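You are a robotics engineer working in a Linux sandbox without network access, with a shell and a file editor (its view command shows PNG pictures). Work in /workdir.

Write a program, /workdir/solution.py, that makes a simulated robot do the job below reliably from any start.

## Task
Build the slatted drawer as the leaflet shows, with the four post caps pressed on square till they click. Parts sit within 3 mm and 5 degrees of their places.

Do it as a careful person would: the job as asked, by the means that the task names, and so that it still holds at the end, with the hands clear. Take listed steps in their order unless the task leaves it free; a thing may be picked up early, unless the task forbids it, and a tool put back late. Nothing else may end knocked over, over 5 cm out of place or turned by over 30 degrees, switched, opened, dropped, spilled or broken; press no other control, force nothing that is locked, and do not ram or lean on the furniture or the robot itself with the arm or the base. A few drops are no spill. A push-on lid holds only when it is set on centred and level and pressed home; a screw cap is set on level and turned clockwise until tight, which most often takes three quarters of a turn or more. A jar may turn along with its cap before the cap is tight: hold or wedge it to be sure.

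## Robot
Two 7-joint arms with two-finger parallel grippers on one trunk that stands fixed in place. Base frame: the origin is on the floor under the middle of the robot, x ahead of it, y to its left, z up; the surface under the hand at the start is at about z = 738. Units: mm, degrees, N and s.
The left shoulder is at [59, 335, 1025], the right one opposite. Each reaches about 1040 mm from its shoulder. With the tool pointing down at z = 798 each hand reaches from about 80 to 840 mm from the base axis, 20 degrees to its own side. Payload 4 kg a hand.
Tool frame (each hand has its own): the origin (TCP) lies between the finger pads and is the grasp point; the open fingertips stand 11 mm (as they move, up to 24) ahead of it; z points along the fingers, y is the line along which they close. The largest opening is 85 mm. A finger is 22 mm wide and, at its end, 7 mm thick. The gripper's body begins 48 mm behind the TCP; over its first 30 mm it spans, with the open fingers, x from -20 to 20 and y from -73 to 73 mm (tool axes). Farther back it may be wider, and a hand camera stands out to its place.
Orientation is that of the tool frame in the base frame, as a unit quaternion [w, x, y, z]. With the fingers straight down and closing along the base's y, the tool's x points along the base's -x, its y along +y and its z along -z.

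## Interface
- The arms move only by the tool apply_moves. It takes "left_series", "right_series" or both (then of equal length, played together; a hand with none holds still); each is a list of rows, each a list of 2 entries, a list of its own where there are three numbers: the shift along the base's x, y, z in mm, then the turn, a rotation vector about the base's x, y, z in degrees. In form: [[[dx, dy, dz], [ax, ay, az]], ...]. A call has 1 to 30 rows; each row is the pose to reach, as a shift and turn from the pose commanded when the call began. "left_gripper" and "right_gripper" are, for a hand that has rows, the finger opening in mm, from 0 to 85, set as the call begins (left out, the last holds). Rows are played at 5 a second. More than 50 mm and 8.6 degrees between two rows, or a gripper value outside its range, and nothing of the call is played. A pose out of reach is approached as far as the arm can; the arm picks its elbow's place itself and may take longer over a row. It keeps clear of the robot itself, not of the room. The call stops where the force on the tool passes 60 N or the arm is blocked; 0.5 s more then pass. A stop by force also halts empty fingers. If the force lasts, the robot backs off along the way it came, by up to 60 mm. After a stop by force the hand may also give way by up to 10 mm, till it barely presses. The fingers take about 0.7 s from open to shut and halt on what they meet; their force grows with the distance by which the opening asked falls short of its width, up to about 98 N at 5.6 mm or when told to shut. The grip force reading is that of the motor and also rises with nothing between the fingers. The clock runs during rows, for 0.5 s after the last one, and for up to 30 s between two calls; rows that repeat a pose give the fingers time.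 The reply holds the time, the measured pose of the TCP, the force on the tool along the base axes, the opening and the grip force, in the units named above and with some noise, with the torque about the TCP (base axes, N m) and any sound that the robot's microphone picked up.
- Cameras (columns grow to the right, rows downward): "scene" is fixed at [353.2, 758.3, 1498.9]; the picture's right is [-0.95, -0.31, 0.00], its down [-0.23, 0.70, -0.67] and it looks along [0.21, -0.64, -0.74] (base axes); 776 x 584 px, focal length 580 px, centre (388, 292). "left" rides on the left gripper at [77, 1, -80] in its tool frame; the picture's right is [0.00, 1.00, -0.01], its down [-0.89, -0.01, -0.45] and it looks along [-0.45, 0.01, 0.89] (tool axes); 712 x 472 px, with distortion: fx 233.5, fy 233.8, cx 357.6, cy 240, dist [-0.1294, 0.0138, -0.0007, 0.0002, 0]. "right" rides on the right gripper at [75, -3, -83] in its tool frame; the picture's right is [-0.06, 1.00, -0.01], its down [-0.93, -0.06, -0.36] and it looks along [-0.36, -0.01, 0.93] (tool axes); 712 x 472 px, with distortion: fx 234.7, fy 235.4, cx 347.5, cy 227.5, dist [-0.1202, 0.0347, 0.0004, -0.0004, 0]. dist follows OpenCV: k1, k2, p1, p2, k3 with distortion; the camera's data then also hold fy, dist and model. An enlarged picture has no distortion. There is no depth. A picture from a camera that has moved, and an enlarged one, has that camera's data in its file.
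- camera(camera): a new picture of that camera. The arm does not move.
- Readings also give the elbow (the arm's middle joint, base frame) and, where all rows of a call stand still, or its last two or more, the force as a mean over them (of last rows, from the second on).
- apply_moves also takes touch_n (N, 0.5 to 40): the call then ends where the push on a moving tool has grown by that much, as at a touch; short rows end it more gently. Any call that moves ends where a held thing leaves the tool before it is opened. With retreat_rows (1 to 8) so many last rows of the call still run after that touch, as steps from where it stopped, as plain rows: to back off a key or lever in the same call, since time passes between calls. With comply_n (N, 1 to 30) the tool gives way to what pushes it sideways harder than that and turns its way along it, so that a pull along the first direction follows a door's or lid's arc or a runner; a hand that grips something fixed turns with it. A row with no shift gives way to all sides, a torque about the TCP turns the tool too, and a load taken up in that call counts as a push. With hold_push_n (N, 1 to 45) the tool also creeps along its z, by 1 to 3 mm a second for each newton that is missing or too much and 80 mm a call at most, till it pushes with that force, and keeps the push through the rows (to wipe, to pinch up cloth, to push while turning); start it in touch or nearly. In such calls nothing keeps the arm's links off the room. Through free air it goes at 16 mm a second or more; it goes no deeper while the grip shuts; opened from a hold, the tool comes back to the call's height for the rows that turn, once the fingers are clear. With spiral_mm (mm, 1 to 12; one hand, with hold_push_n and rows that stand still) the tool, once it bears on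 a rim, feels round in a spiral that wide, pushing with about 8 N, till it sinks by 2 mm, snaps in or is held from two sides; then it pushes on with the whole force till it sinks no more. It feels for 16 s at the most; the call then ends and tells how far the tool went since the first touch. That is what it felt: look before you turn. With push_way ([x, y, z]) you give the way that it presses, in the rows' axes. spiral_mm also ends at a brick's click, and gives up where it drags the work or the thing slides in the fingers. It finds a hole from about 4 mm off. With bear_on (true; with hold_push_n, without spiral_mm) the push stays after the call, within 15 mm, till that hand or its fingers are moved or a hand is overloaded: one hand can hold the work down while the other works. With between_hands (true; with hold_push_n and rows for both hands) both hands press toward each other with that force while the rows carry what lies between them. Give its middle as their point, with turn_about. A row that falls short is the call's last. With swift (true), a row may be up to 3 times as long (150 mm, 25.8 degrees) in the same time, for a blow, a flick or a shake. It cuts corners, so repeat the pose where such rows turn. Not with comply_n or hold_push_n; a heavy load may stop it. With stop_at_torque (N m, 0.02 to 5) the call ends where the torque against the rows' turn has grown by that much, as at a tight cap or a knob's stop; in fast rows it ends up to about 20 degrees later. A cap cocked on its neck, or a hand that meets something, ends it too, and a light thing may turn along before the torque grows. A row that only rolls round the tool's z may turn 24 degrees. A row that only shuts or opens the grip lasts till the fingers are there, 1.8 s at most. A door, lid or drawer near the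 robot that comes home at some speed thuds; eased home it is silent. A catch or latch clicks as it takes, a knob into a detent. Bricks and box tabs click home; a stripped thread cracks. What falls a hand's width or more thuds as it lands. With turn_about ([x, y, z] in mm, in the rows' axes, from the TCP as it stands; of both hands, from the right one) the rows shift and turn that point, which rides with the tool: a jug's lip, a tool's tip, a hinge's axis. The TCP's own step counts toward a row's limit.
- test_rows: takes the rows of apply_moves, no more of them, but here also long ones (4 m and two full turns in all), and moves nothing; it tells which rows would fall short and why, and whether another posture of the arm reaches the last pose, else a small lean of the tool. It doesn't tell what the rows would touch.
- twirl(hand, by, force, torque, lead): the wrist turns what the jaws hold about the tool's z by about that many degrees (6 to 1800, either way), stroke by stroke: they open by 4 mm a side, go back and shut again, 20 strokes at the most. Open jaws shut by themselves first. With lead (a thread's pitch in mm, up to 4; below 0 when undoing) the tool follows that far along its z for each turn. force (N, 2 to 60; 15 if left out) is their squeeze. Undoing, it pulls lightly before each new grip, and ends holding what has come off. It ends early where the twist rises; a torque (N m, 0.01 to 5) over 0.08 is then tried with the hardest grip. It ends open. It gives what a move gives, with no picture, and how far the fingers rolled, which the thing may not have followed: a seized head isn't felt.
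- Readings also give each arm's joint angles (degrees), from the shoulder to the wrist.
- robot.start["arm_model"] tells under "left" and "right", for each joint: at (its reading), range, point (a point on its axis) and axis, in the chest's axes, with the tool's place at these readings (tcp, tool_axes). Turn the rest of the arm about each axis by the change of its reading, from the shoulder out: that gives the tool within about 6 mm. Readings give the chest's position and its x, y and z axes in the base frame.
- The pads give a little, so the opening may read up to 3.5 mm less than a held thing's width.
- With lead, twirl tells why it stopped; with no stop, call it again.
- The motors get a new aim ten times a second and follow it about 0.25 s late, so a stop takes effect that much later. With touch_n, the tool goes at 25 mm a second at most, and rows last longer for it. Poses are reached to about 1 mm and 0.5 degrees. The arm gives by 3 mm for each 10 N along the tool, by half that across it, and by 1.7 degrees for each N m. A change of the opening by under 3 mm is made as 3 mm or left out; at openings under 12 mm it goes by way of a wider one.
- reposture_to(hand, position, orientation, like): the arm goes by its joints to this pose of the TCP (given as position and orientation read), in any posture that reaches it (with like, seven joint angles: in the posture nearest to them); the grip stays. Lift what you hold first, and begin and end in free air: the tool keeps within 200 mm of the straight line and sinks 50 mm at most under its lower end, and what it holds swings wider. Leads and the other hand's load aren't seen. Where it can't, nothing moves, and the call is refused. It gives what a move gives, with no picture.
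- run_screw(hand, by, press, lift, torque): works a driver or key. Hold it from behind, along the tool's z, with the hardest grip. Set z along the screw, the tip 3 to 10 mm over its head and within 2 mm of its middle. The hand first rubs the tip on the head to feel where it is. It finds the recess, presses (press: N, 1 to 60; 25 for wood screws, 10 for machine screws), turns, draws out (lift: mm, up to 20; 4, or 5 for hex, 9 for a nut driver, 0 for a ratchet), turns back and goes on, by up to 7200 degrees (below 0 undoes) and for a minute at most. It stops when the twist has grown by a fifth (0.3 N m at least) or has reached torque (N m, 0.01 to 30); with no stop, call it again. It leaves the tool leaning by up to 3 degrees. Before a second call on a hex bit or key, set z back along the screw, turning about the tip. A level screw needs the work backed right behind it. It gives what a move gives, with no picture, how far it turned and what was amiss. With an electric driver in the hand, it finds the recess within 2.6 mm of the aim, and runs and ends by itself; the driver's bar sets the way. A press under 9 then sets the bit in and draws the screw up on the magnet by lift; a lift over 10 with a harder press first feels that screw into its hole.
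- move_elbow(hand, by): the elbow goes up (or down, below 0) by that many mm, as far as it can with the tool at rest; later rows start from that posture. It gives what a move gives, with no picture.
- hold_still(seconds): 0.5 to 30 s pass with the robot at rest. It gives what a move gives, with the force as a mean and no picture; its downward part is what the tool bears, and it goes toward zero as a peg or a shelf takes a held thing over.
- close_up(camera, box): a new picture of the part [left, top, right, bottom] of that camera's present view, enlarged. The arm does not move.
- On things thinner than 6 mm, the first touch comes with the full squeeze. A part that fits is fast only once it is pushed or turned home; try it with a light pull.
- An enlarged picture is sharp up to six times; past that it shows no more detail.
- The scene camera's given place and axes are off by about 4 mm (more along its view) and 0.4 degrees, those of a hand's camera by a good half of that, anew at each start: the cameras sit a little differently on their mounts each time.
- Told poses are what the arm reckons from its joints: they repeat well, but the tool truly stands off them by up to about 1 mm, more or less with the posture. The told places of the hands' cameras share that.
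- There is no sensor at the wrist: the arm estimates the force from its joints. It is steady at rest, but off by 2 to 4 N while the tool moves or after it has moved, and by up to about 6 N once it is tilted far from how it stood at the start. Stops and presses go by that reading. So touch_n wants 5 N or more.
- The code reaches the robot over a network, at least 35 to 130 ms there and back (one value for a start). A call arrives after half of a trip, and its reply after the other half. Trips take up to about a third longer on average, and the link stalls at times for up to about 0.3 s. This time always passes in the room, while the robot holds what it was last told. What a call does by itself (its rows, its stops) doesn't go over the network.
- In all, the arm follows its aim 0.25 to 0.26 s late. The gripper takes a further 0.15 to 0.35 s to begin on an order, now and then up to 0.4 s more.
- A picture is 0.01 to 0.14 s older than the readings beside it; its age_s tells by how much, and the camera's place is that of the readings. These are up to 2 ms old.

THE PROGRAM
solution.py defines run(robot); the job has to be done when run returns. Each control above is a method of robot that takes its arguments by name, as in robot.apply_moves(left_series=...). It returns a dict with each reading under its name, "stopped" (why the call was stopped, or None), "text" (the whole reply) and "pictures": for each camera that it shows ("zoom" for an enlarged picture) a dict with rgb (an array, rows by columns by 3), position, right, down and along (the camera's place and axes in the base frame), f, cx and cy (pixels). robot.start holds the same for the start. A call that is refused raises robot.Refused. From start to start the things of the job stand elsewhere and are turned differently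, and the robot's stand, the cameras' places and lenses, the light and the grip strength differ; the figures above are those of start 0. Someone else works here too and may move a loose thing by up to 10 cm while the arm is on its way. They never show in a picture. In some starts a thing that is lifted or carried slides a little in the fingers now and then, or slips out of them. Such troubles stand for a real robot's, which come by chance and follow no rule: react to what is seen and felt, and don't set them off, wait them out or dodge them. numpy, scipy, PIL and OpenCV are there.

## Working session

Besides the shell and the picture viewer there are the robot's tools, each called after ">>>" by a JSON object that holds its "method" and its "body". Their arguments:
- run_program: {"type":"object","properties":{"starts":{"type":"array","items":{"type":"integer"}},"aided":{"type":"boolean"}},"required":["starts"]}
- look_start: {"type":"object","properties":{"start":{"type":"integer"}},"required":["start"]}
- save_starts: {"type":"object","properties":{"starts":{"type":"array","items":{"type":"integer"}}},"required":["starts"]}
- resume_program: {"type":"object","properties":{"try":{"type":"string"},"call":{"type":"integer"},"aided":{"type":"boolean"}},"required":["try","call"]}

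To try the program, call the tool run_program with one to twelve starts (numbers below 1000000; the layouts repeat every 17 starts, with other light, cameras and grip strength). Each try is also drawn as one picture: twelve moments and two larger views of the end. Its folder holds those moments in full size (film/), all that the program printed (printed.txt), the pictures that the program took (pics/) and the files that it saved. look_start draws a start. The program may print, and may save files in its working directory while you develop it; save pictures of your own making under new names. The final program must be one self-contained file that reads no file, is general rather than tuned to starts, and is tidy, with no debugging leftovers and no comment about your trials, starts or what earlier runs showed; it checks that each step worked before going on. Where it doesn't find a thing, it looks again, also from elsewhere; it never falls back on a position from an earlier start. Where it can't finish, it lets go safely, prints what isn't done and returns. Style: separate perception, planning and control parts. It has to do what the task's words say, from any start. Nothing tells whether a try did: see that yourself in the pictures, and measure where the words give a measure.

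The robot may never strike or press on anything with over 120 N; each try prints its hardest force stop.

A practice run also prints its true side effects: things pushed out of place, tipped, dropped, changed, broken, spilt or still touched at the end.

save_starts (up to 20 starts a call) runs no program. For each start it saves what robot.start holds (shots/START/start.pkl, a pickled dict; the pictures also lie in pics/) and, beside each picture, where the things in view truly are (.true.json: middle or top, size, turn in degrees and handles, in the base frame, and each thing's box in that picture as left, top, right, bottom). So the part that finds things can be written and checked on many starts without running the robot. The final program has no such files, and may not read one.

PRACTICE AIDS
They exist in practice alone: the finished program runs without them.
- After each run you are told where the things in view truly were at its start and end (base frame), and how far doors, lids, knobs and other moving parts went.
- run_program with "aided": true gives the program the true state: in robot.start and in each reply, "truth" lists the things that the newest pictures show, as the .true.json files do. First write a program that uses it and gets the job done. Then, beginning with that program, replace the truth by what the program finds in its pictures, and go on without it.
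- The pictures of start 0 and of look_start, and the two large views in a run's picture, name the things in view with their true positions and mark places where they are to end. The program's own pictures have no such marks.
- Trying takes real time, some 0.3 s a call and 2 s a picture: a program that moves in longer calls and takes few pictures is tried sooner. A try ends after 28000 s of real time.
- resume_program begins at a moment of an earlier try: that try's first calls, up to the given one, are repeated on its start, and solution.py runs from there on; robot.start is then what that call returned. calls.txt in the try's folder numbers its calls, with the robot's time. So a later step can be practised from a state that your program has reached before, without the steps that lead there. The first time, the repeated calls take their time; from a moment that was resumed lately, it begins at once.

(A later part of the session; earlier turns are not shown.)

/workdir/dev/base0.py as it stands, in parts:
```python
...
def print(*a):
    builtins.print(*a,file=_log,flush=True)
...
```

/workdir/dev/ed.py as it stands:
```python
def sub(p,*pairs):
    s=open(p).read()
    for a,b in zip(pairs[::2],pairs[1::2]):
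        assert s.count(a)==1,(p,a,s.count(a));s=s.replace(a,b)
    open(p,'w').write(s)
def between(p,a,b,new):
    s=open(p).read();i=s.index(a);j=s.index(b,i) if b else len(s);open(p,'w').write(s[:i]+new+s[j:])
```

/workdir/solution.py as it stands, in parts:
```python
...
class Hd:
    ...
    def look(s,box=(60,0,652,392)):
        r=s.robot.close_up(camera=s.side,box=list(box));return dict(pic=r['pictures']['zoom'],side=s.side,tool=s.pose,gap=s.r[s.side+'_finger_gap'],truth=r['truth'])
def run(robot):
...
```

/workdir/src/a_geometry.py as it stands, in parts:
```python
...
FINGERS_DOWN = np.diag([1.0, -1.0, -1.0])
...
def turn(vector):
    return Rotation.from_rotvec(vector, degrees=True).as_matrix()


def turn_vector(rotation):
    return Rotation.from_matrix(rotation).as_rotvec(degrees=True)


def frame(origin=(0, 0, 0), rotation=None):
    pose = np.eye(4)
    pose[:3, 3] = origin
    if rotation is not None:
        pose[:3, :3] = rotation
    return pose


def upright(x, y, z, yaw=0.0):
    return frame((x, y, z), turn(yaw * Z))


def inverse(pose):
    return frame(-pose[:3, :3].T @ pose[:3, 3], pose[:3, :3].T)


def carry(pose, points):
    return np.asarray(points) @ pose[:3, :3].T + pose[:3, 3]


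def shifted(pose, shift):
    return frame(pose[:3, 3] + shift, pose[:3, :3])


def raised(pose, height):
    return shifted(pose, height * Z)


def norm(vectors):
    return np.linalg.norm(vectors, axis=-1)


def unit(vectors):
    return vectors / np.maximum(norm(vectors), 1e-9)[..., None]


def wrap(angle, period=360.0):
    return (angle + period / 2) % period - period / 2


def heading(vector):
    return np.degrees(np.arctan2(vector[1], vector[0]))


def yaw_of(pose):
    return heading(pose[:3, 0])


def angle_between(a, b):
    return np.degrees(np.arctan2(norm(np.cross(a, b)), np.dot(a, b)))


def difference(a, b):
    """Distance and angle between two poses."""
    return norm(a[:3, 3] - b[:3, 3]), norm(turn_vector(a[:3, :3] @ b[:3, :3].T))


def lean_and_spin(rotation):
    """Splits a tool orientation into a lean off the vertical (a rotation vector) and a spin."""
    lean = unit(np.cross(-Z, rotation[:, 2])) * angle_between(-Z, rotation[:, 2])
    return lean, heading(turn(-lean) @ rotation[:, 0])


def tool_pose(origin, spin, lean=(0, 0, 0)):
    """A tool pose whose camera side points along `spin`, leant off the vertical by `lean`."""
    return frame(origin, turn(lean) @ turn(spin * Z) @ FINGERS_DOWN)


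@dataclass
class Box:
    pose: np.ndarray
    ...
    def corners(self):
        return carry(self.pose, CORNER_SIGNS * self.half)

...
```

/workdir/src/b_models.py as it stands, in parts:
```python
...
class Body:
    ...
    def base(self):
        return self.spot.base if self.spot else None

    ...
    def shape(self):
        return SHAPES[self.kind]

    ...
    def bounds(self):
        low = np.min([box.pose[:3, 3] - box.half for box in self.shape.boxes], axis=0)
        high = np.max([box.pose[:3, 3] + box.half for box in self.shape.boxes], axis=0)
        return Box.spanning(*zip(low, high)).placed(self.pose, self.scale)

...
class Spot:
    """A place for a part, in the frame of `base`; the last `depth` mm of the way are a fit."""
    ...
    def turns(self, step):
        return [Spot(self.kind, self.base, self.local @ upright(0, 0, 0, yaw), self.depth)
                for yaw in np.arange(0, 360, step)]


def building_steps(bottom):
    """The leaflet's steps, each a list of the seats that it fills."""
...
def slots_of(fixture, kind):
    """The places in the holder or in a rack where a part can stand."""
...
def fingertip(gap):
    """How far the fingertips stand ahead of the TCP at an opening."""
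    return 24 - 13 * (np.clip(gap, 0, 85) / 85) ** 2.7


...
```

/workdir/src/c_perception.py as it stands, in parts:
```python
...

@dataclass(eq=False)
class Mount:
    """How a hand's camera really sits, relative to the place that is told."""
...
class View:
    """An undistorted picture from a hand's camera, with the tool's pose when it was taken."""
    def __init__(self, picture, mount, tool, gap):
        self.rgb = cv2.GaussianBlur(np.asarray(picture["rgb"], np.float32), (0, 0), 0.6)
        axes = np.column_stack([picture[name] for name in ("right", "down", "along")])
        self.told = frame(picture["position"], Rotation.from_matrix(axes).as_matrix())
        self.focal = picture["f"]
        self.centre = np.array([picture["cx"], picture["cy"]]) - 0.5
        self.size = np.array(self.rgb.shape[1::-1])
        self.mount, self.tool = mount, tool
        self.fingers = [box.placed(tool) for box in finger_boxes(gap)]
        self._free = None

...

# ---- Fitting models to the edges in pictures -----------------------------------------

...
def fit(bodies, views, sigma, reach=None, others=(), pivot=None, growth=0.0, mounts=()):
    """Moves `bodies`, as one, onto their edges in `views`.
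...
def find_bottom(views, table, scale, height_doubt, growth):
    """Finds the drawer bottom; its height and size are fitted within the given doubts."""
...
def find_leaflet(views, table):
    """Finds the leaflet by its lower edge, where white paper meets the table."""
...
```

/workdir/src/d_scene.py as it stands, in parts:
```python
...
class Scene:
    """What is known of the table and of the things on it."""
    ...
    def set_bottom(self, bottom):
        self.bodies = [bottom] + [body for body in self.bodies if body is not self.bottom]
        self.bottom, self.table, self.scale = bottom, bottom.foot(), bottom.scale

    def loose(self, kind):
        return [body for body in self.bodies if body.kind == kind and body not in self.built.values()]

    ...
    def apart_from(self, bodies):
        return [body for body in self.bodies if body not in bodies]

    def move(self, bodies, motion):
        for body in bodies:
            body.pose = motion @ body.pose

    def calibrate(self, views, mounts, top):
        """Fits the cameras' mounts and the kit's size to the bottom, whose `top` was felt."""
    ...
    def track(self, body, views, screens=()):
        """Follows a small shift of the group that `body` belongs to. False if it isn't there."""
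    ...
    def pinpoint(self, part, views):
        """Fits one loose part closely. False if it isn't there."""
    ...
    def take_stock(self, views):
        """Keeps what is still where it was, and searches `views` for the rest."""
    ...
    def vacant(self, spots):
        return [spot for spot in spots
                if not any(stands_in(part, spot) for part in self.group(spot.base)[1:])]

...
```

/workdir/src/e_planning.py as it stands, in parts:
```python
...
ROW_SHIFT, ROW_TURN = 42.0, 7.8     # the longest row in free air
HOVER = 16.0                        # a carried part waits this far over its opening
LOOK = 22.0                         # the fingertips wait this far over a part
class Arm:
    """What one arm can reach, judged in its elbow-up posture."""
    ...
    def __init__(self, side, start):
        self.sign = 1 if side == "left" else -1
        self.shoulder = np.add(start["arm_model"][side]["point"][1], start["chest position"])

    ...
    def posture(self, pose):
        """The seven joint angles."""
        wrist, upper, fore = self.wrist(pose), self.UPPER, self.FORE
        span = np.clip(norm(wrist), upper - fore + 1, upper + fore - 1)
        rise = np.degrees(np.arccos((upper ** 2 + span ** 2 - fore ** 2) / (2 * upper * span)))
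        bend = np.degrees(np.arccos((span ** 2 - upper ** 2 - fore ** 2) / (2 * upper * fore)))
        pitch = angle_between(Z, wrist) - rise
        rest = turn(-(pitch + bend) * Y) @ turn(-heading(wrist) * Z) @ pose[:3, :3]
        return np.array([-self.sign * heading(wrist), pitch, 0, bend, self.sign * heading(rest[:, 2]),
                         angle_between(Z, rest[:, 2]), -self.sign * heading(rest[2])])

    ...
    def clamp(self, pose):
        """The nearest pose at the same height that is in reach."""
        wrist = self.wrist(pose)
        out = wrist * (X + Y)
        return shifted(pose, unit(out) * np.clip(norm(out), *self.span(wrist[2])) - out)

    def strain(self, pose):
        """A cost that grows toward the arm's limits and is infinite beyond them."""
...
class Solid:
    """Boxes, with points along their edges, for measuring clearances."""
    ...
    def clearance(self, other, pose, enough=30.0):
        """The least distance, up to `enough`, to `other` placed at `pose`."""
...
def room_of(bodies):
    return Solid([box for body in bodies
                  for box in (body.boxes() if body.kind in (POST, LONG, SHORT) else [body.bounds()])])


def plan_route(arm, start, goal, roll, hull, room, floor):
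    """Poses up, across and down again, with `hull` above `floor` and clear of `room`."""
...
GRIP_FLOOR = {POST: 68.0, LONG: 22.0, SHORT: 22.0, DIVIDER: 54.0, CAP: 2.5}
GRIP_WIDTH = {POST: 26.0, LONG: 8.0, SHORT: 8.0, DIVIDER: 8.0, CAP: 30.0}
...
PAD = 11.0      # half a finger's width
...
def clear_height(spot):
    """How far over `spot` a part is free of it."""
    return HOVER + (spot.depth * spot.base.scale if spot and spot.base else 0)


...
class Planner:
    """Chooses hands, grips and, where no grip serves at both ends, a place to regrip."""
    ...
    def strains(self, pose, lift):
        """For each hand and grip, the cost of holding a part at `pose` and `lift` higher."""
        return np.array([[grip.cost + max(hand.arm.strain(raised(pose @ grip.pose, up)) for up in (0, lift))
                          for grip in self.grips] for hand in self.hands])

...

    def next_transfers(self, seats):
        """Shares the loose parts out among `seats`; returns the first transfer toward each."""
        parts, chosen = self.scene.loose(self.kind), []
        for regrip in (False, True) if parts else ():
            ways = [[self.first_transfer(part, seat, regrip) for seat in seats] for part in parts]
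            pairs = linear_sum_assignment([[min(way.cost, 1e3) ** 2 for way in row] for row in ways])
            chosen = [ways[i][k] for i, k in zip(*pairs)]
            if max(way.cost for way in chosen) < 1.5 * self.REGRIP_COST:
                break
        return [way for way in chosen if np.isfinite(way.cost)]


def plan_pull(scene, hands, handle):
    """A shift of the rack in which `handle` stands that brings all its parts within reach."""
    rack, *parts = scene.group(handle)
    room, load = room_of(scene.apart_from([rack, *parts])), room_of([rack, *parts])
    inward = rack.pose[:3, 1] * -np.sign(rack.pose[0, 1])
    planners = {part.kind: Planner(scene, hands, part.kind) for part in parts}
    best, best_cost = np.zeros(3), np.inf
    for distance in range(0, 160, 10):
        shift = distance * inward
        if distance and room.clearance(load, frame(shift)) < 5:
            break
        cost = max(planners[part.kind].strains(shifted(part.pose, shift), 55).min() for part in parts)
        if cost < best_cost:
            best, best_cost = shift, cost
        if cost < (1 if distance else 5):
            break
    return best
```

View /workdir/dev/m.jpg

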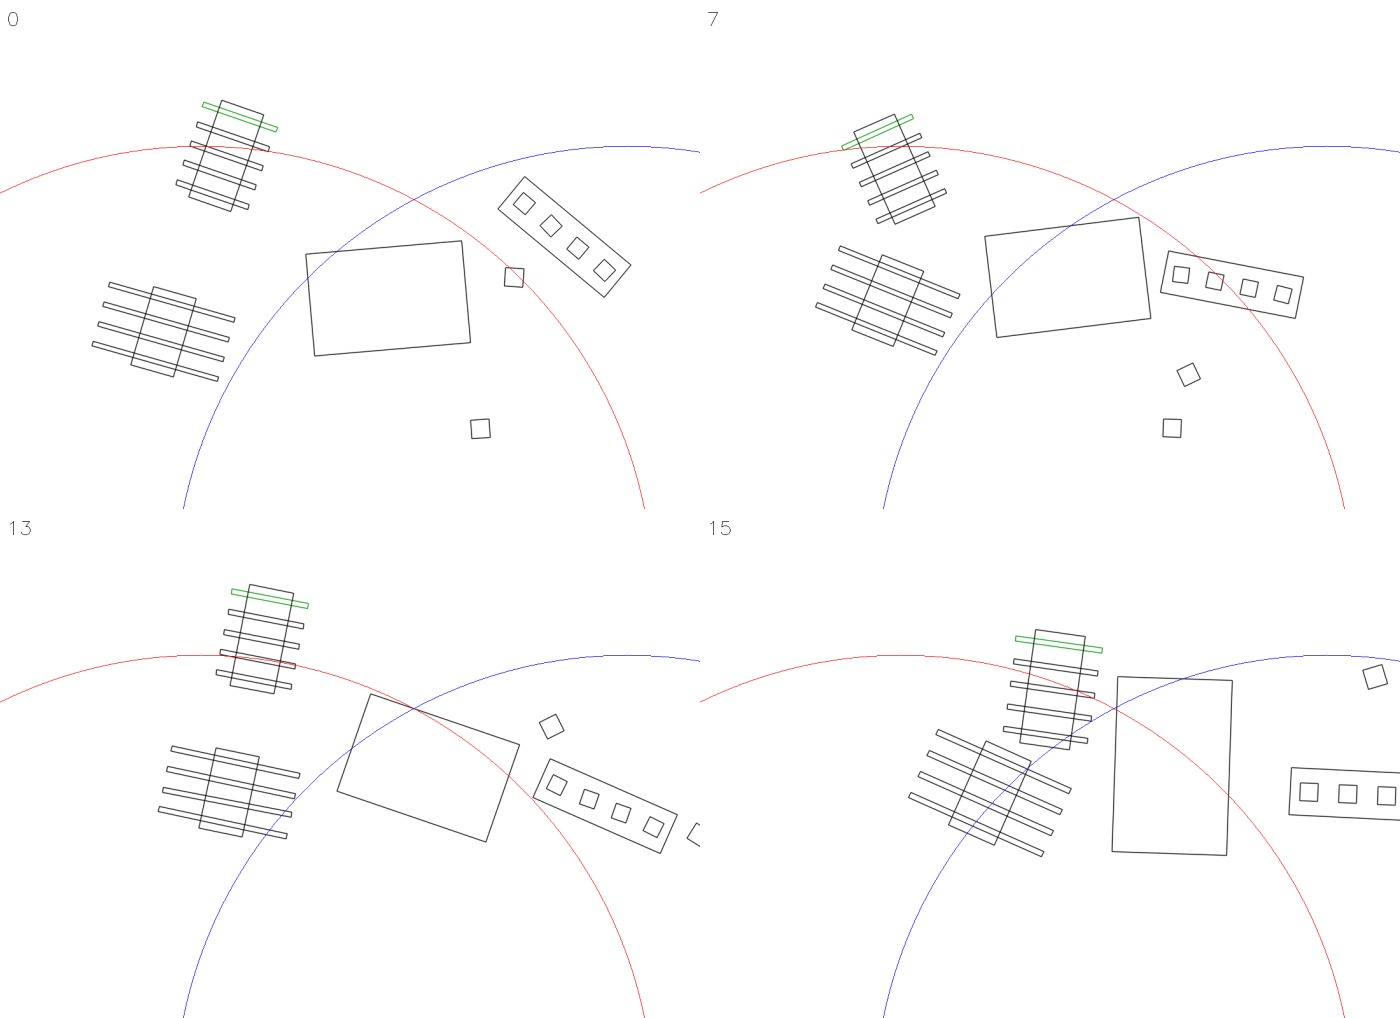

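```bash
cd /workdir && python3 - <<'EOF'
exec(open('dev/ed.py').read())
between('src/e_planning.py','def plan_pull',None,'''def slide_motions(start, goal):
    """Motions that take a body step by step from one upright pose to another."""
    shift, yaw = goal[:2, 3] - start[:2, 3], wrap(yaw_of(goal) - yaw_of(start))
    shares = np.linspace(0, 1, int(max(norm(shift) / 5, abs(yaw) / 2)) + 2)[1:]
    return [shifted(start @ upright(0, 0, 0, share * yaw), [*share * shift, 0]) @ inverse(start)
            for share in shares]


def rack_place(scene, hands, farthest):
    """Where to slide the rack so that its `farthest` part is in reach; None if it can stay."""
    group, planner = scene.group(farthest), Planner(scene, hands, farthest.kind)
    rack, room, load = group[0], room_of(scene.apart_from(group)), room_of(group)
    best, best_cost = None, planner.strains(farthest.pose, 55).min() - 7
    for distance, yaw in itertools.product(range(0, 140, 10), (0, 8, -8, 16, -16, 24, -24, 32, -32)):
        pose = rack.pose @ upright(0, -distance * np.sign(rack.pose[0, 1]), 0, yaw)
        motions, cost = slide_motions(rack.pose, pose), distance / 60 + abs(yaw) / 12
        if cost < best_cost:
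            cost += planner.strains(motions[-1] @ farthest.pose, 55).min()
        if cost < best_cost and min(room.clearance(load, motion) for motion in motions[::-3]) > 5:
            best, best_cost = pose, cost
    return best
''')
sub('src/e_planning.py','''    def next_transfers(self, seats):
        """Shares the loose parts out among `seats`; returns the first transfer toward each."""
        parts, chosen = self.scene.loose(self.kind), []
''','''    def next_transfers(self, parts, seats):
        """Shares `parts` out among `seats`; returns the first transfer toward each."""
        chosen = []
''')
EOF
cat > src/f_control.py <<'EOF'


# ======================================================================================
# Control
# ======================================================================================

class Trouble(Exception):
    """Something did not go as planned."""


class Hand:
    """Moves one arm, and remembers the pose that it was last told to take."""

    def __init__(self, robot, side):
        self.robot, self.side, self.reply = robot, side, robot.start
        self.arm, self.mount = Arm(side, robot.start), Mount()
        self.lens = robot.start["pictures"][side]
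        self.camera = inverse(self.pose) @ camera_pose(self.lens)
        self.aim, self.opening = self.pose, 85.0
        self.load = None        # the part that it holds, in the tool frame

    def reading(self, name):
        return self.reply[f"{self.side}_{name}"]

    @property
    def pose(self):
        w, x, y, z = self.reading("orientation")
        return frame(self.reading("position"), Rotation.from_quat([x, y, z, w]).as_matrix())

    @property
    def gap(self):
        return self.reading("finger_gap")

    @property
    def joints(self):
        return np.array(self.reading("joint angles"))

    def heard(self, sound):
        return sound in self.reply["text"]

    def look(self, points=None):
        """An enlarged picture of `points`, or of all that the fingers leave in view."""
        size = np.array(np.shape(self.lens["rgb"])[1::-1])
        low, high = size * (0.085, 0), size * (0.915, 0.83)
        if points is not None:
            local = carry(inverse(self.pose @ self.camera), points)
            rays = np.clip(local[:, :2] / np.maximum(local[:, 2:], 1), -1.3, 1.3)
            square, (k1, k2) = (rays ** 2).sum(1, keepdims=True), self.lens.get("dist", (0, 0))[:2]
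            pixels = (self.lens["cx"], self.lens["cy"]) + self.lens["f"] * rays * (1 + k1 * square + k2 * square ** 2)
            low = np.clip(pixels.min(axis=0) - 20, low, high - 120)
            high = np.clip(pixels.max(axis=0) + 20, low + 120, high)
        reply = self.robot.close_up(camera=self.side, box=[int(edge) for edge in (*low, *high)])
        return View(reply["pictures"]["zoom"], self.mount, self.pose, self.gap)

    def play(self, poses, opening=None, **options):
        """Plays poses as rows. Returns whether the arm was stopped on the way."""
        if opening is not None and opening != self.opening:
            options[f"{self.side}_gripper"] = self.opening = float(opening)
        for some in np.array_split(np.array(poses), (len(poses) + 27) // 28):
            rows = [[(pose[:3, 3] - self.aim[:3, 3]).tolist(),
                     turn_vector(pose[:3, :3] @ self.aim[:3, :3].T).tolist()] for pose in some]
            self.reply = self.robot.apply_moves(**{f"{self.side}_series": rows}, **options)
            options.pop(f"{self.side}_gripper", None)
            stopped, reached = bool(self.reply["stopped"]), self.pose
            passed = subdivide([self.aim, *some], 0.5, 0.5) if stopped else some[-1:]
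            self.aim = min(passed, key=lambda pose: sum(difference(pose, reached)))
            shift, angle = difference(self.aim, reached)
            self.aim = blend(self.aim, reached, 1.0 if shift > 3 or angle > 1.5 else 0.0 if stopped else 0.25)
            if stopped:
                return True
        return False

    def follow(self, poses, opening=None):
        """Goes through free air along poses."""
        stopped = self.play([*pace([self.aim, *poses]), poses[-1]], opening)
        self.check_load()
        shift, angle = difference(self.pose, poses[-1])
        if stopped or shift > 6 or angle > 3:
            raise Trouble(f"the {self.side} hand did not get where it was sent")

    def feel(self, goal, force, stride=4.0):
        """Goes straight toward `goal`, and returns whether a touch ended that."""
        return self.play([*subdivide([self.aim, goal], stride, 2)[1:], goal], touch_n=force)

    def set_fingers(self, opening):
        self.play([self.aim] * 3, opening)

    def check_load(self):
        if self.load and self.gap < GRIP_WIDTH[self.load.kind] * self.load.scale - 5:
            kind, self.load = self.load.kind, None
            raise Trouble(f"a {kind} slipped out of the {self.side} hand")

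    def relax(self):
        """Brings an elbow that has drifted aside back up, in free air."""
        easy = self.arm.posture(self.aim)
        if np.abs(self.joints - easy).max() > 40:
            x, y, z, w = Rotation.from_matrix(self.aim[:3, :3]).as_quat().tolist()
            try:
                self.reply = self.robot.reposture_to(hand=self.side, position=self.aim[:3, 3].tolist(),
                                                     orientation=[w, x, y, z], like=easy.tolist())
            except self.robot.Refused:
                self.reply = self.robot.move_elbow(hand=self.side, by=200)
            self.aim = self.pose
EOF
python3 - <<'EOF'
exec(open('/workdir/dev/ed.py').read())
import os;os.chdir('/workdir')
sub('src/a_geometry.py','def lean_and_spin','''def blend(a, b, share):
    """The pose that lies `share` of the way from `a` to `b`."""
    return frame(a[:3, 3] + share * (b[:3, 3] - a[:3, 3]),
                 turn(share * turn_vector(b[:3, :3] @ a[:3, :3].T)) @ a[:3, :3])


def subdivide(poses, shift, angle):
    """The same path in steps of at most `shift` and `angle`."""
    path = [poses[0]]
    for a, b in zip(poses, poses[1:]):
        count = max(1, int(np.ceil(max(np.divide(difference(a, b), (shift, angle))))))
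        path += [blend(a, b, (k + 1) / count) for k in range(count)]
    return path


def lean_and_spin''')
sub('src/e_planning.py','''@dataclass
class Grip:''','''def pace(path):
    """Rows along a path that start and end gently."""
    steps = [max(np.divide(difference(a, b), (ROW_SHIFT, ROW_TURN))) for a, b in zip(path, path[1:])]
    marks = np.cumsum([0, *steps]) + 1e-6 * np.arange(len(path))
    for count in itertools.count(1):
        speeds = np.minimum(1, 0.35 * np.minimum(np.arange(count) + 1, count - np.arange(count)))
        if speeds.sum() >= marks[-1]:
            break
    places = np.interp(np.cumsum(speeds) / speeds.sum() * marks[-1], marks, np.arange(len(path)))
    return [blend(path[int(at)], path[int(np.ceil(at))], at % 1) for at in places]


@dataclass
class Grip:''')
sub('src/c_perception.py','''        axes = np.column_stack([picture[name] for name in ("right", "down", "along")])
        self.told = frame(picture["position"], Rotation.from_matrix(axes).as_matrix())
''','''        self.told = camera_pose(picture)
''','''@dataclass(eq=False)
class Mount:''','''def camera_pose(picture):
    axes = np.column_stack([picture[name] for name in ("right", "down", "along")])
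    return frame(picture["position"], Rotation.from_matrix(axes).as_matrix())


@dataclass(eq=False)
class Mount:''')
EOF
cat > src/g_job.py <<'EOF'


# ======================================================================================
# The job
# ======================================================================================

SURVEY_HEIGHT = 1070.0
SURVEY = [(440, 520), (440, 380), (440, 235), (440, 90), (590, 110), (600, 250), (600, 390), (580, 520)]


class Builder:
    def __init__(self, robot):
        self.robot = robot
        self.hands = [Hand(robot, "left"), Hand(robot, "right")]
        self.scene = Scene()
        self.steps = []
        self.rack_home = None

    # ---- Getting about ----

    def travel(self, hand, goal, opening=None):
        """Takes a hand over everything on the table to `goal`, with the other hand out of the way."""
        for other in self.hands:
            if other is not hand:
                self.park(other)
        self.go(hand, goal, opening)

    def go(self, hand, goal, opening=None):
        scene = self.scene
        hull = Solid.hand(max(hand.gap, opening or 0), hand.load)
        room = room_of(scene.bodies) if scene.bodies else None
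        floor = scene.table + 150 * scene.scale
        route = plan_route(hand.arm, hand.aim, goal, hand.joints[6], hull, room, floor)
        hand.follow(route, opening)

    def park(self, hand):
        pose = tool_pose((SURVEY[0][0], hand.arm.sign * SURVEY[0][1], SURVEY_HEIGHT), -90 * hand.arm.sign)
        if difference(hand.aim, pose)[0] > 10:
            self.go(hand, pose, None if hand.load else 30)
            hand.relax()

    # ---- Looking round ----

    def survey(self):
        views = []
        for hand in self.hands:
            for x, y in SURVEY:
                if (x, y) == SURVEY[0]:
                    self.park(hand)
                else:
                    self.travel(hand, tool_pose((x, hand.arm.sign * y, SURVEY_HEIGHT), -90 * hand.arm.sign))
                views.append(hand.look())
        return views

    def feel_bottom(self):
        """Touches the bottom's top face with shut fingers, and returns its height."""
        bottom = self.scene.bottom
        spots = [bottom.pose @ upright(-35 * np.cos(np.radians(spin)), 0, fingertip(0), spin) @ frame(rotation=FINGERS_DOWN)
                 for spin in (0, 180)]
        hand, pose = min(itertools.product(self.hands, spots), key=lambda pair: pair[0].arm.strain(pair[1]))
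        self.travel(hand, raised(pose, 30), 0)
        views = [hand.look()]
        if not hand.feel(raised(pose, -20), 6, 2):
            raise Trouble("the drawer bottom is not where it was seen")
        top = hand.pose[2, 3] - fingertip(0)
        hand.follow([raised(pose, 60)])
        return top, views

    def calibration_views(self, hand):
        bottom, sign, views = self.scene.bottom, hand.arm.sign, []
        middle = bottom.pose[:3, 3]
        out = unit((middle - hand.arm.shoulder) * (X + Y))
        aside = np.cross(Z, out)
        for height, spin, lean in ((170, -125, -10 * aside), (170, -80, 25 * sign * out - 15 * aside),
                                   (170, 0, -28 * aside), (170, 125, -10 * aside)):
            self.travel(hand, hand.arm.clamp(tool_pose(middle + height * Z, heading(out) + sign * spin, lean)), 30)
            views.append(hand.look(bottom.bounds().corners()))
        return views

    def get_bearings(self):
        scene = self.scene
        for hand in self.hands:
            self.park(hand)
        views = self.survey()
        bottom = find_bottom(views, scene.table, scene.scale, 12, 0.06)
        if bottom is None:
            raise Trouble("the drawer bottom was not found")
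        scene.set_bottom(bottom)
        leaflet = find_leaflet(views, scene.table)
        scene.bodies += [leaflet] if leaflet else []
        for hand in self.hands[::-1]:
            views += self.calibration_views(hand)
        top, near = self.feel_bottom()
        if not scene.calibrate(views + near, [hand.mount for hand in self.hands], top):
            raise Trouble("the drawer bottom could not be measured")
        scene.take_stock(views)
        self.steps = building_steps(scene.bottom)

    # ---- Handling parts ----

    def seize(self, hand, part, grip):
        """Looks closely at a part and grips it."""
        scene = self.scene
        reach_in = part.top() - part.pose[2, 3] - GRIP_FLOOR[part.kind] * scene.scale
        self.travel(hand, hand.arm.clamp(raised(part.pose @ grip.pose, reach_in + LOOK)), grip.opening)
        view = hand.look(Box(part.bounds().pose, part.bounds().half + (30, 45, 0)).corners())
        if not scene.pinpoint(part, [view]):
            raise Trouble(f"a {part.kind} is not where it was seen")
        tool = part.pose @ grip.pose
        hand.follow([raised(tool, reach_in + 5)])
        if hand.feel(tool, 7) and hand.pose[2, 3] > tool[2, 3] + 4:
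            raise Trouble(f"the fingers met something over a {part.kind}")
        hand.set_fingers(0)
        DEBUG("  gripped", part.kind, hand.gap, round(grip.width, 1), hand.reading("grasp_force"))
        if not -4 < hand.gap - grip.width < 2:
            raise Trouble(f"the grip on a {part.kind} failed")
        scene.move([part], hand.pose @ inverse(grip.pose) @ inverse(part.pose))
        offset = carry(inverse(hand.pose), tool[:3, 3]) * (X + Z)
        return part.at(frame(offset) @ inverse(grip.pose))

    def let_go(self, hand, grip, lift):
        hand.load = None
        hand.set_fingers(grip.opening)
        hand.follow([hand.arm.clamp(raised(hand.aim, lift))])

    def measure_load(self, hand, view):
        """Corrects where the held part sits between the fingers."""
        seen = hand.load.at(view.tool @ hand.load.pose)
        pivot = view.tool @ frame((fingertip(hand.gap) - PAD) * Z)
        result = fit([seen], [view], (3, 0.5, 3, 0.3, 3, 0.3), (6, 0, 6, 0, 4, 0), (), pivot)
        DEBUG("  load", seen.kind, round(result.support, 2), TWIST(inverse(pivot) @ result.motion @ pivot), np.round(result.spread, 1), SHOW([view], [seen], result.motion), CHECK(seen))
        if result.support > 0.4:
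            hand.load.pose = inverse(view.tool) @ result.motion @ seen.pose

    def insert(self, hand, spot):
        """Lines the held part up over its spot and lowers it all the way in."""
        scene = self.scene
        self.travel(hand, raised(spot.pose, clear_height(spot)) @ inverse(hand.load.pose))
        for attempt in range(3):
            there = hand.load.at(spot.pose).bounds()
            view = hand.look(np.vstack([carry(hand.pose, hand.load.bounds().corners()),
                                        Box(there.pose, there.half + (45, 45, 0)).corners()]))
            self.measure_load(hand, view)
            if spot.base and not scene.track(spot.base, [view], [hand.load.at(view.tool @ hand.load.pose)]):
                raise Trouble(f"the {spot.base.kind} is not where it was seen")
            seated = spot.pose @ inverse(hand.load.pose)
            hand.follow([raised(seated, clear_height(spot) - HOVER + 5)])
            hand.feel(raised(seated, -4), 8, 3)
            short = hand.pose[2, 3] - seated[2, 3]
            DEBUG("  inserted", spot.kind, "short by", round(short, 1), np.round(hand.pose[:2, 3] - seated[:2, 3], 1), hand.reading("ft_force"))
            hand.check_load()
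            if short < 4:
                return
            hand.follow([raised(seated, clear_height(spot))])
        raise Trouble(f"a {spot.kind} does not go in")

    def press(self, hand):
        """Presses straight down, allowing for the arm giving more along the tool than across it."""
        axis = hand.aim[:3, 2]
        way = unit(-Z - axis[2] * axis)
        hand.feel(shifted(hand.aim, 22 * way), 40, 2)
        DEBUG("  pressed", hand.heard("click"), np.round(hand.pose[:3, 3], 1), hand.reading("ft_force"))

    def transfer(self, way):
        scene, hand, part = self.scene, way.hand, way.part
        DEBUG("TRANSFER", part.kind, hand.side, "tilt", round(angle_between(way.grip.pose[:3, 2], -Z) * np.sign(way.grip.pose[2, 0] + 1e-9)), "cost", round(way.cost, 1), "seat" if way.seat else "stopover", np.round(way.spot.local[:3, 3]))
        hand.load = self.seize(hand, part, way.grip)
        scene.bodies.remove(part)
        hand.feel(raised(hand.aim, clear_height(part.spot)), 25, 5)
        self.insert(hand, way.spot)
        if part.kind == CAP and way.seat:
            self.press(hand)
        part.pose, part.spot = way.spot.pose, way.spot
        scene.bodies.append(part)
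        self.let_go(hand, way.grip, 50)
        view = hand.look(Box(part.bounds().pose, part.bounds().half + (30, 45, 0)).corners())
        scene.track(part, [view])
        result = fit([part], [view], (2, 2, 3, 2, 2, 2), None, scene.apart_from([part]))
        DEBUG("  placed", part.kind, round(result.support, 2), TWIST(inverse(part.pose) @ result.motion @ part.pose), CHECK(part))
        if way.seat:
            scene.built[way.seat] = part

    def slide_rack(self, handle, goal):
        """Slides a rack over the table by a part that stands in it."""
        scene, rack = self.scene, handle.base
        spot = Spot(handle.kind, None, slide_motions(rack.pose, goal)[-1] @ handle.pose, 0)
        way = Planner(scene, self.hands, handle.kind).transfer(handle, spot)
        DEBUG("SLIDE", way.cost, MOTION(goal @ inverse(rack.pose), rack))
        self.seize(way.hand, handle, way.grip)
        start = way.hand.aim
        way.hand.play([motion @ start for motion in slide_motions(rack.pose, goal)], touch_n=14)
        scene.move(scene.group(rack), way.hand.aim @ inverse(start))
        self.let_go(way.hand, way.grip, 50)

    # ---- The leaflet's steps ----

    def prepare(self, kinds):
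        """Brings the short slats within reach, and takes the divider out of their way."""
        scene = self.scene
        slats, dividers = self.supply(SHORT), scene.loose(DIVIDER)
        if SHORT in kinds and len(slats) == 4 and dividers and self.rack_home is None:
            place = rack_place(scene, self.hands, dividers[0])
            if place is not None:
                self.rack_home = slats[0].base.pose
                self.slide_rack(slats[0], place)
        if SHORT in kinds and len(slats) <= 2 and norm(slats[-1].middle() - dividers[0].middle()) < 55:
            planner, divider = Planner(scene, self.hands, DIVIDER), dividers[0]
            slot = max(scene.vacant(slots_of(divider.base, DIVIDER)), key=lambda spot: norm(spot.pose[:3, 3] - divider.middle()))
            self.transfer(min((planner.transfer(divider, spot) for spot in slot.turns(180)), key=lambda way: way.cost))
        if DIVIDER in kinds and self.rack_home is not None:
            self.slide_rack(dividers[0], self.rack_home)
            self.rack_home = None

    def supply(self, kind):
        return sorted(self.scene.loose(kind), key=lambda part: part.pose[0, 3])

    def fill(self, step):
        scene = self.scene
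        while seats := [seat for seat in step if seat not in scene.built]:
            kinds = sorted({seat.kind for seat in seats})
            self.prepare(kinds)
            ways = []
            for kind in kinds:
                own = [seat for seat in seats if seat.kind == kind]
                parts = self.supply(kind)[:len(own) if kind == SHORT else None]
                ways += Planner(scene, self.hands, kind).next_transfers(parts, own)
            if not ways:
                raise Trouble(f"no {kinds[0]} can be taken to its place")
            self.transfer(max(ways, key=lambda way: way.cost))

    def build(self):
        self.get_bearings()
        for step in self.steps:
            self.fill(step)
        for hand in self.hands:
            self.park(hand)


def run(robot):
    Builder(robot).build()
EOF
cat > dev/tail.py <<'EOF'


# ---------------- development harness ----------------
import pickle, time, traceback, os
_state = dict(t=0, n=0, truth=[], pic=0)
_log = None
def DEBUG(*a):
    print('%3d %6.1f' % (_state['n'], _state['t']), *a, file=_log, flush=True)
def TWIST(T): return '[%.1f %.1f %.1f | %.1f %.1f %.1f]' % (*T[:3, 3], *turn_vector(T[:3, :3]))
def MOTION(M, body): return TWIST(frame(carry(M, body.middle()) - body.middle(), M[:3, :3]))
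def CHECK(body):
    T = [t for t in _state['truth'] if t['name'] == body.kind]
    if T:
        t = min(T, key=lambda t: norm(body.middle() - t['centre']))
        if norm(body.middle() - t['centre']) < 28:
            return 'err(%.1f %.1f %.1f, %.1f tilt %s)' % (*(body.middle() - t['centre']), wrap(yaw_of(body.pose) - t['yaw'], body.shape.symmetry), t['tilt'])
    return 'at(%.0f %.0f %.0f, %.0f)' % (*body.middle(), yaw_of(body.pose))
def SHOW(*a): return ''
_plain = ('left_', 'right_', 'chest', 't:', 'left joints allow', 'right joints allow')
class Taped:
    def __init__(s, robot):
        s.robot = robot; s.start = robot.start; s.Refused = robot.Refused; s.tape = open('tape.pkl', 'wb'); s.keep('start', {}, robot.start)
    def keep(s, name, kw, r):
        r = dict(r); r['pictures'] = {k: dict(p, rgb=cv2.imencode('.png', np.asarray(p['rgb'], 'u1'))[1]) for k, p in r.get('pictures', {}).items()}
        pickle.dump((name, kw, r), s.tape); s.tape.flush(); note(name, kw, r)
    def __getattr__(s, name):
        def call(**kw):
            try: r = getattr(s.robot, name)(**kw)
            except s.Refused as e:
                DEBUG('REFUSED', name, e); pickle.dump((name, kw, str(e)), s.tape); raise
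            s.keep(name, kw, r); return r
        return call
def note(name, kw, r):
    _state['n'] += name != 'start'; _state['t'] = r.get('t', _state['t'])
    if r.get('truth'): _state['truth'] = r['truth']
    odd = [l for l in r['text'].split('\n') if l and not l.startswith(_plain) and 'as much as was asked' not in l]
    if name not in ('close_up', 'camera', 'start') and (odd or name != 'apply_moves'): DEBUG('   !', name, ' / '.join(odd)[:300])
_run = run
def run(robot):
    global _log
    _log = open('log.txt', 'w'); c0 = time.process_time()
    try: _run(Taped(robot))
    except Exception: DEBUG(traceback.format_exc()); print(traceback.format_exc()[-300:])
    DEBUG('END cpu', round(time.process_time() - c0))
EOF
cat > dev/build.sh <<'EOF'
#!/bin/bash
# build.sh -> final solution.py ; build.sh dev [extra] -> with the development harness
cd /workdir
if [ "$1" = dev ]; then cat src/*.py dev/tail.py ${2:+dev/$2.py} > solution.py; else cat src/*.py | grep -v '^ *DEBUG(' > solution.py; fi
python3 -c "compile(open('solution.py').read(),'solution.py','exec')" && wc -l solution.py
EOF
chmod +x dev/build.sh; dev/build.sh dev
```

```text
1621 solution.py
```

>>> {"method": "run_program", "body": {"starts": [12,4], "aided": true}}

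```text
start 12: the program ran to its end; ended at 279 s after 136 calls; force stops 0; side effects: sd short is still touched; picture: runs/007_start12/film.png
truly, at the start (base frame, mm): drawer bottom middle [448.0, 116.0, 750.0], turned -5.0 degrees; corner post middle [532.0, -189.0, 801.0], turned -10.0 degrees; corner post middle [522.0, -245.0, 801.0], turned -100.0 degrees; corner post middle [512.0, -300.0, 801.0], turned -106.0 degrees; corner post middle [502.0, -355.0, 801.0], turned 83.0 degrees; long slat middle [426.0, 353.0, 774.0], turned 115.0 degrees; long slat middle [455.0, 367.0, 774.0], turned 115.0 degrees; long slat middle [485.0, 381.0, 774.0], turned 115.0 degrees; long slat middle [515.0, 395.0, 774.0], turned 115.0 degrees; short slat middle [613.0, 349.0, 774.0], turned 105.0 degrees; short slat middle [645.0, 357.0, 774.0], turned 105.0 degrees; short slat middle [677.0, 366.0, 774.0], turned 105.0 degrees; short slat middle [708.0, 374.0, 774.0], turned 105.0 degrees; divider middle [740.0, 383.0, 799.0], turned 105.0 degrees; post cap middle [512.0, -436.0, 748.0], turned -17.0 degrees; post cap middle [403.0, -69.0, 748.0], turned -146.0 degrees
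truly, at the end (base frame, mm): drawer bottom middle [449.0, 118.0, 750.0], turned -5.0 degrees; corner post middle [566.0, 176.0, 800.0], turned 175.0 degrees; corner post middle [332.0, 59.0, 800.0], turned -5.0 degrees; corner post middle [555.0, 41.0, 800.0], turned 85.0 degrees; corner post middle [344.0, 195.0, 800.0], turned -95.0 degrees; long slat middle [426.0, 353.0, 774.0], turned 115.0 degrees; long slat middle [455.0, 367.0, 774.0], turned 115.0 degrees; long slat middle [485.0, 381.0, 774.0], turned 115.0 degrees; long slat middle [515.0, 395.0, 774.0], turned 115.0 degrees; short slat middle [338.0, 130.0, 884.0], turned -95.0 degrees; short slat middle [643.0, 357.0, 774.0], turned 105.0 degrees; short slat middle [675.0, 365.0, 774.0], turned 105.0 degrees; short slat middle [707.0, 374.0, 774.0], turned 105.0 degrees; divider middle [738.0, 382.0, 799.0], turned 105.0 degrees; post cap middle [512.0, -436.0, 748.0], turned -17.0 degrees; post cap middle [403.0, -69.0, 748.0], turned -146.0 degrees
~~~~~~~~~~~^^^^^^^^^^^^^^^^^^^^^^^^^^^^^^^^^^^^^
  File "solution.py", line 1507, in transfer
    self.insert(hand, way.spot)
    ~~~~~~~~~~~^^^^^^^^^^^^^^^^
  File "solution.py", line 1492, in insert
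    raise Trouble(f"a {spot.kind} does not go in")
<run_path>.Trouble: a short slat does not go in

start 4: the program ran to its end; ended at 123 s after 59 calls; force stops 0; side effects: none; picture: runs/007_start4/film.png
truly, at the start (base frame, mm): drawer bottom middle [390.0, -53.0, 752.0], turned -92.0 degrees; corner post middle [492.0, -258.0, 809.0], turned -13.0 degrees; corner post middle [478.0, -318.0, 809.0], turned -103.0 degrees; corner post middle [464.0, -377.0, 809.0], turned 171.0 degrees; corner post middle [449.0, -437.0, 809.0], turned -16.0 degrees; long slat middle [319.0, 236.0, 779.0], turned 85.0 degrees; long slat middle [355.0, 233.0, 779.0], turned 85.0 degrees; long slat middle [391.0, 230.0, 779.0], turned -95.0 degrees; long slat middle [427.0, 226.0, 779.0], turned 85.0 degrees; short slat middle [519.0, 246.0, 779.0], turned 82.0 degrees; short slat middle [554.0, 241.0, 779.0], turned 82.0 degrees; short slat middle [590.0, 235.0, 779.0], turned 82.0 degrees; short slat middle [626.0, 230.0, 779.0], turned 82.0 degrees; divider middle [661.0, 225.0, 806.0], turned 82.0 degrees; post cap middle [302.0, -359.0, 750.0], turned 94.0 degrees; post cap middle [257.0, -265.0, 750.0], turned -178.0 degrees
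truly, at the end (base frame, mm): drawer bottom middle [390.0, -53.0, 752.0], turned -92.0 degrees; corner post middle [492.0, -258.0, 809.0], turned -13.0 degrees; corner post middle [478.0, -318.0, 809.0], turned -103.0 degrees; corner post middle [464.0, -377.0, 809.0], turned 171.0 degrees; corner post middle [449.0, -437.0, 809.0], turned -16.0 degrees; long slat middle [319.0, 236.0, 779.0], turned 85.0 degrees; long slat middle [355.0, 233.0, 779.0], turned 85.0 degrees; long slat middle [391.0, 230.0, 779.0], turned -95.0 degrees; long slat middle [427.0, 226.0, 779.0], turned 85.0 degrees; short slat middle [519.0, 246.0, 779.0], turned 82.0 degrees; short slat middle [554.0, 241.0, 779.0], turned 82.0 degrees; short slat middle [590.0, 235.0, 779.0], turned 82.0 degrees; short slat middle [626.0, 230.0, 779.0], turned 82.0 degrees; divider middle [661.0, 225.0, 806.0], turned 82.0 degrees; post cap middle [302.0, -359.0, 750.0], turned 94.0 degrees; post cap middle [257.0, -265.0, 750.0], turned -178.0 degrees
e "solution.py", line 1504, in transfer
    hand.load = self.seize(hand, part, way.grip)
                ~~~~~~~~~~^^^^^^^^^^^^^^^^^^^^^^
  File "solution.py", line 1445, in seize
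    raise Trouble(f"a {part.kind} is not where it was seen")
<run_path>.Trouble: a corner post is not where it was seen
```

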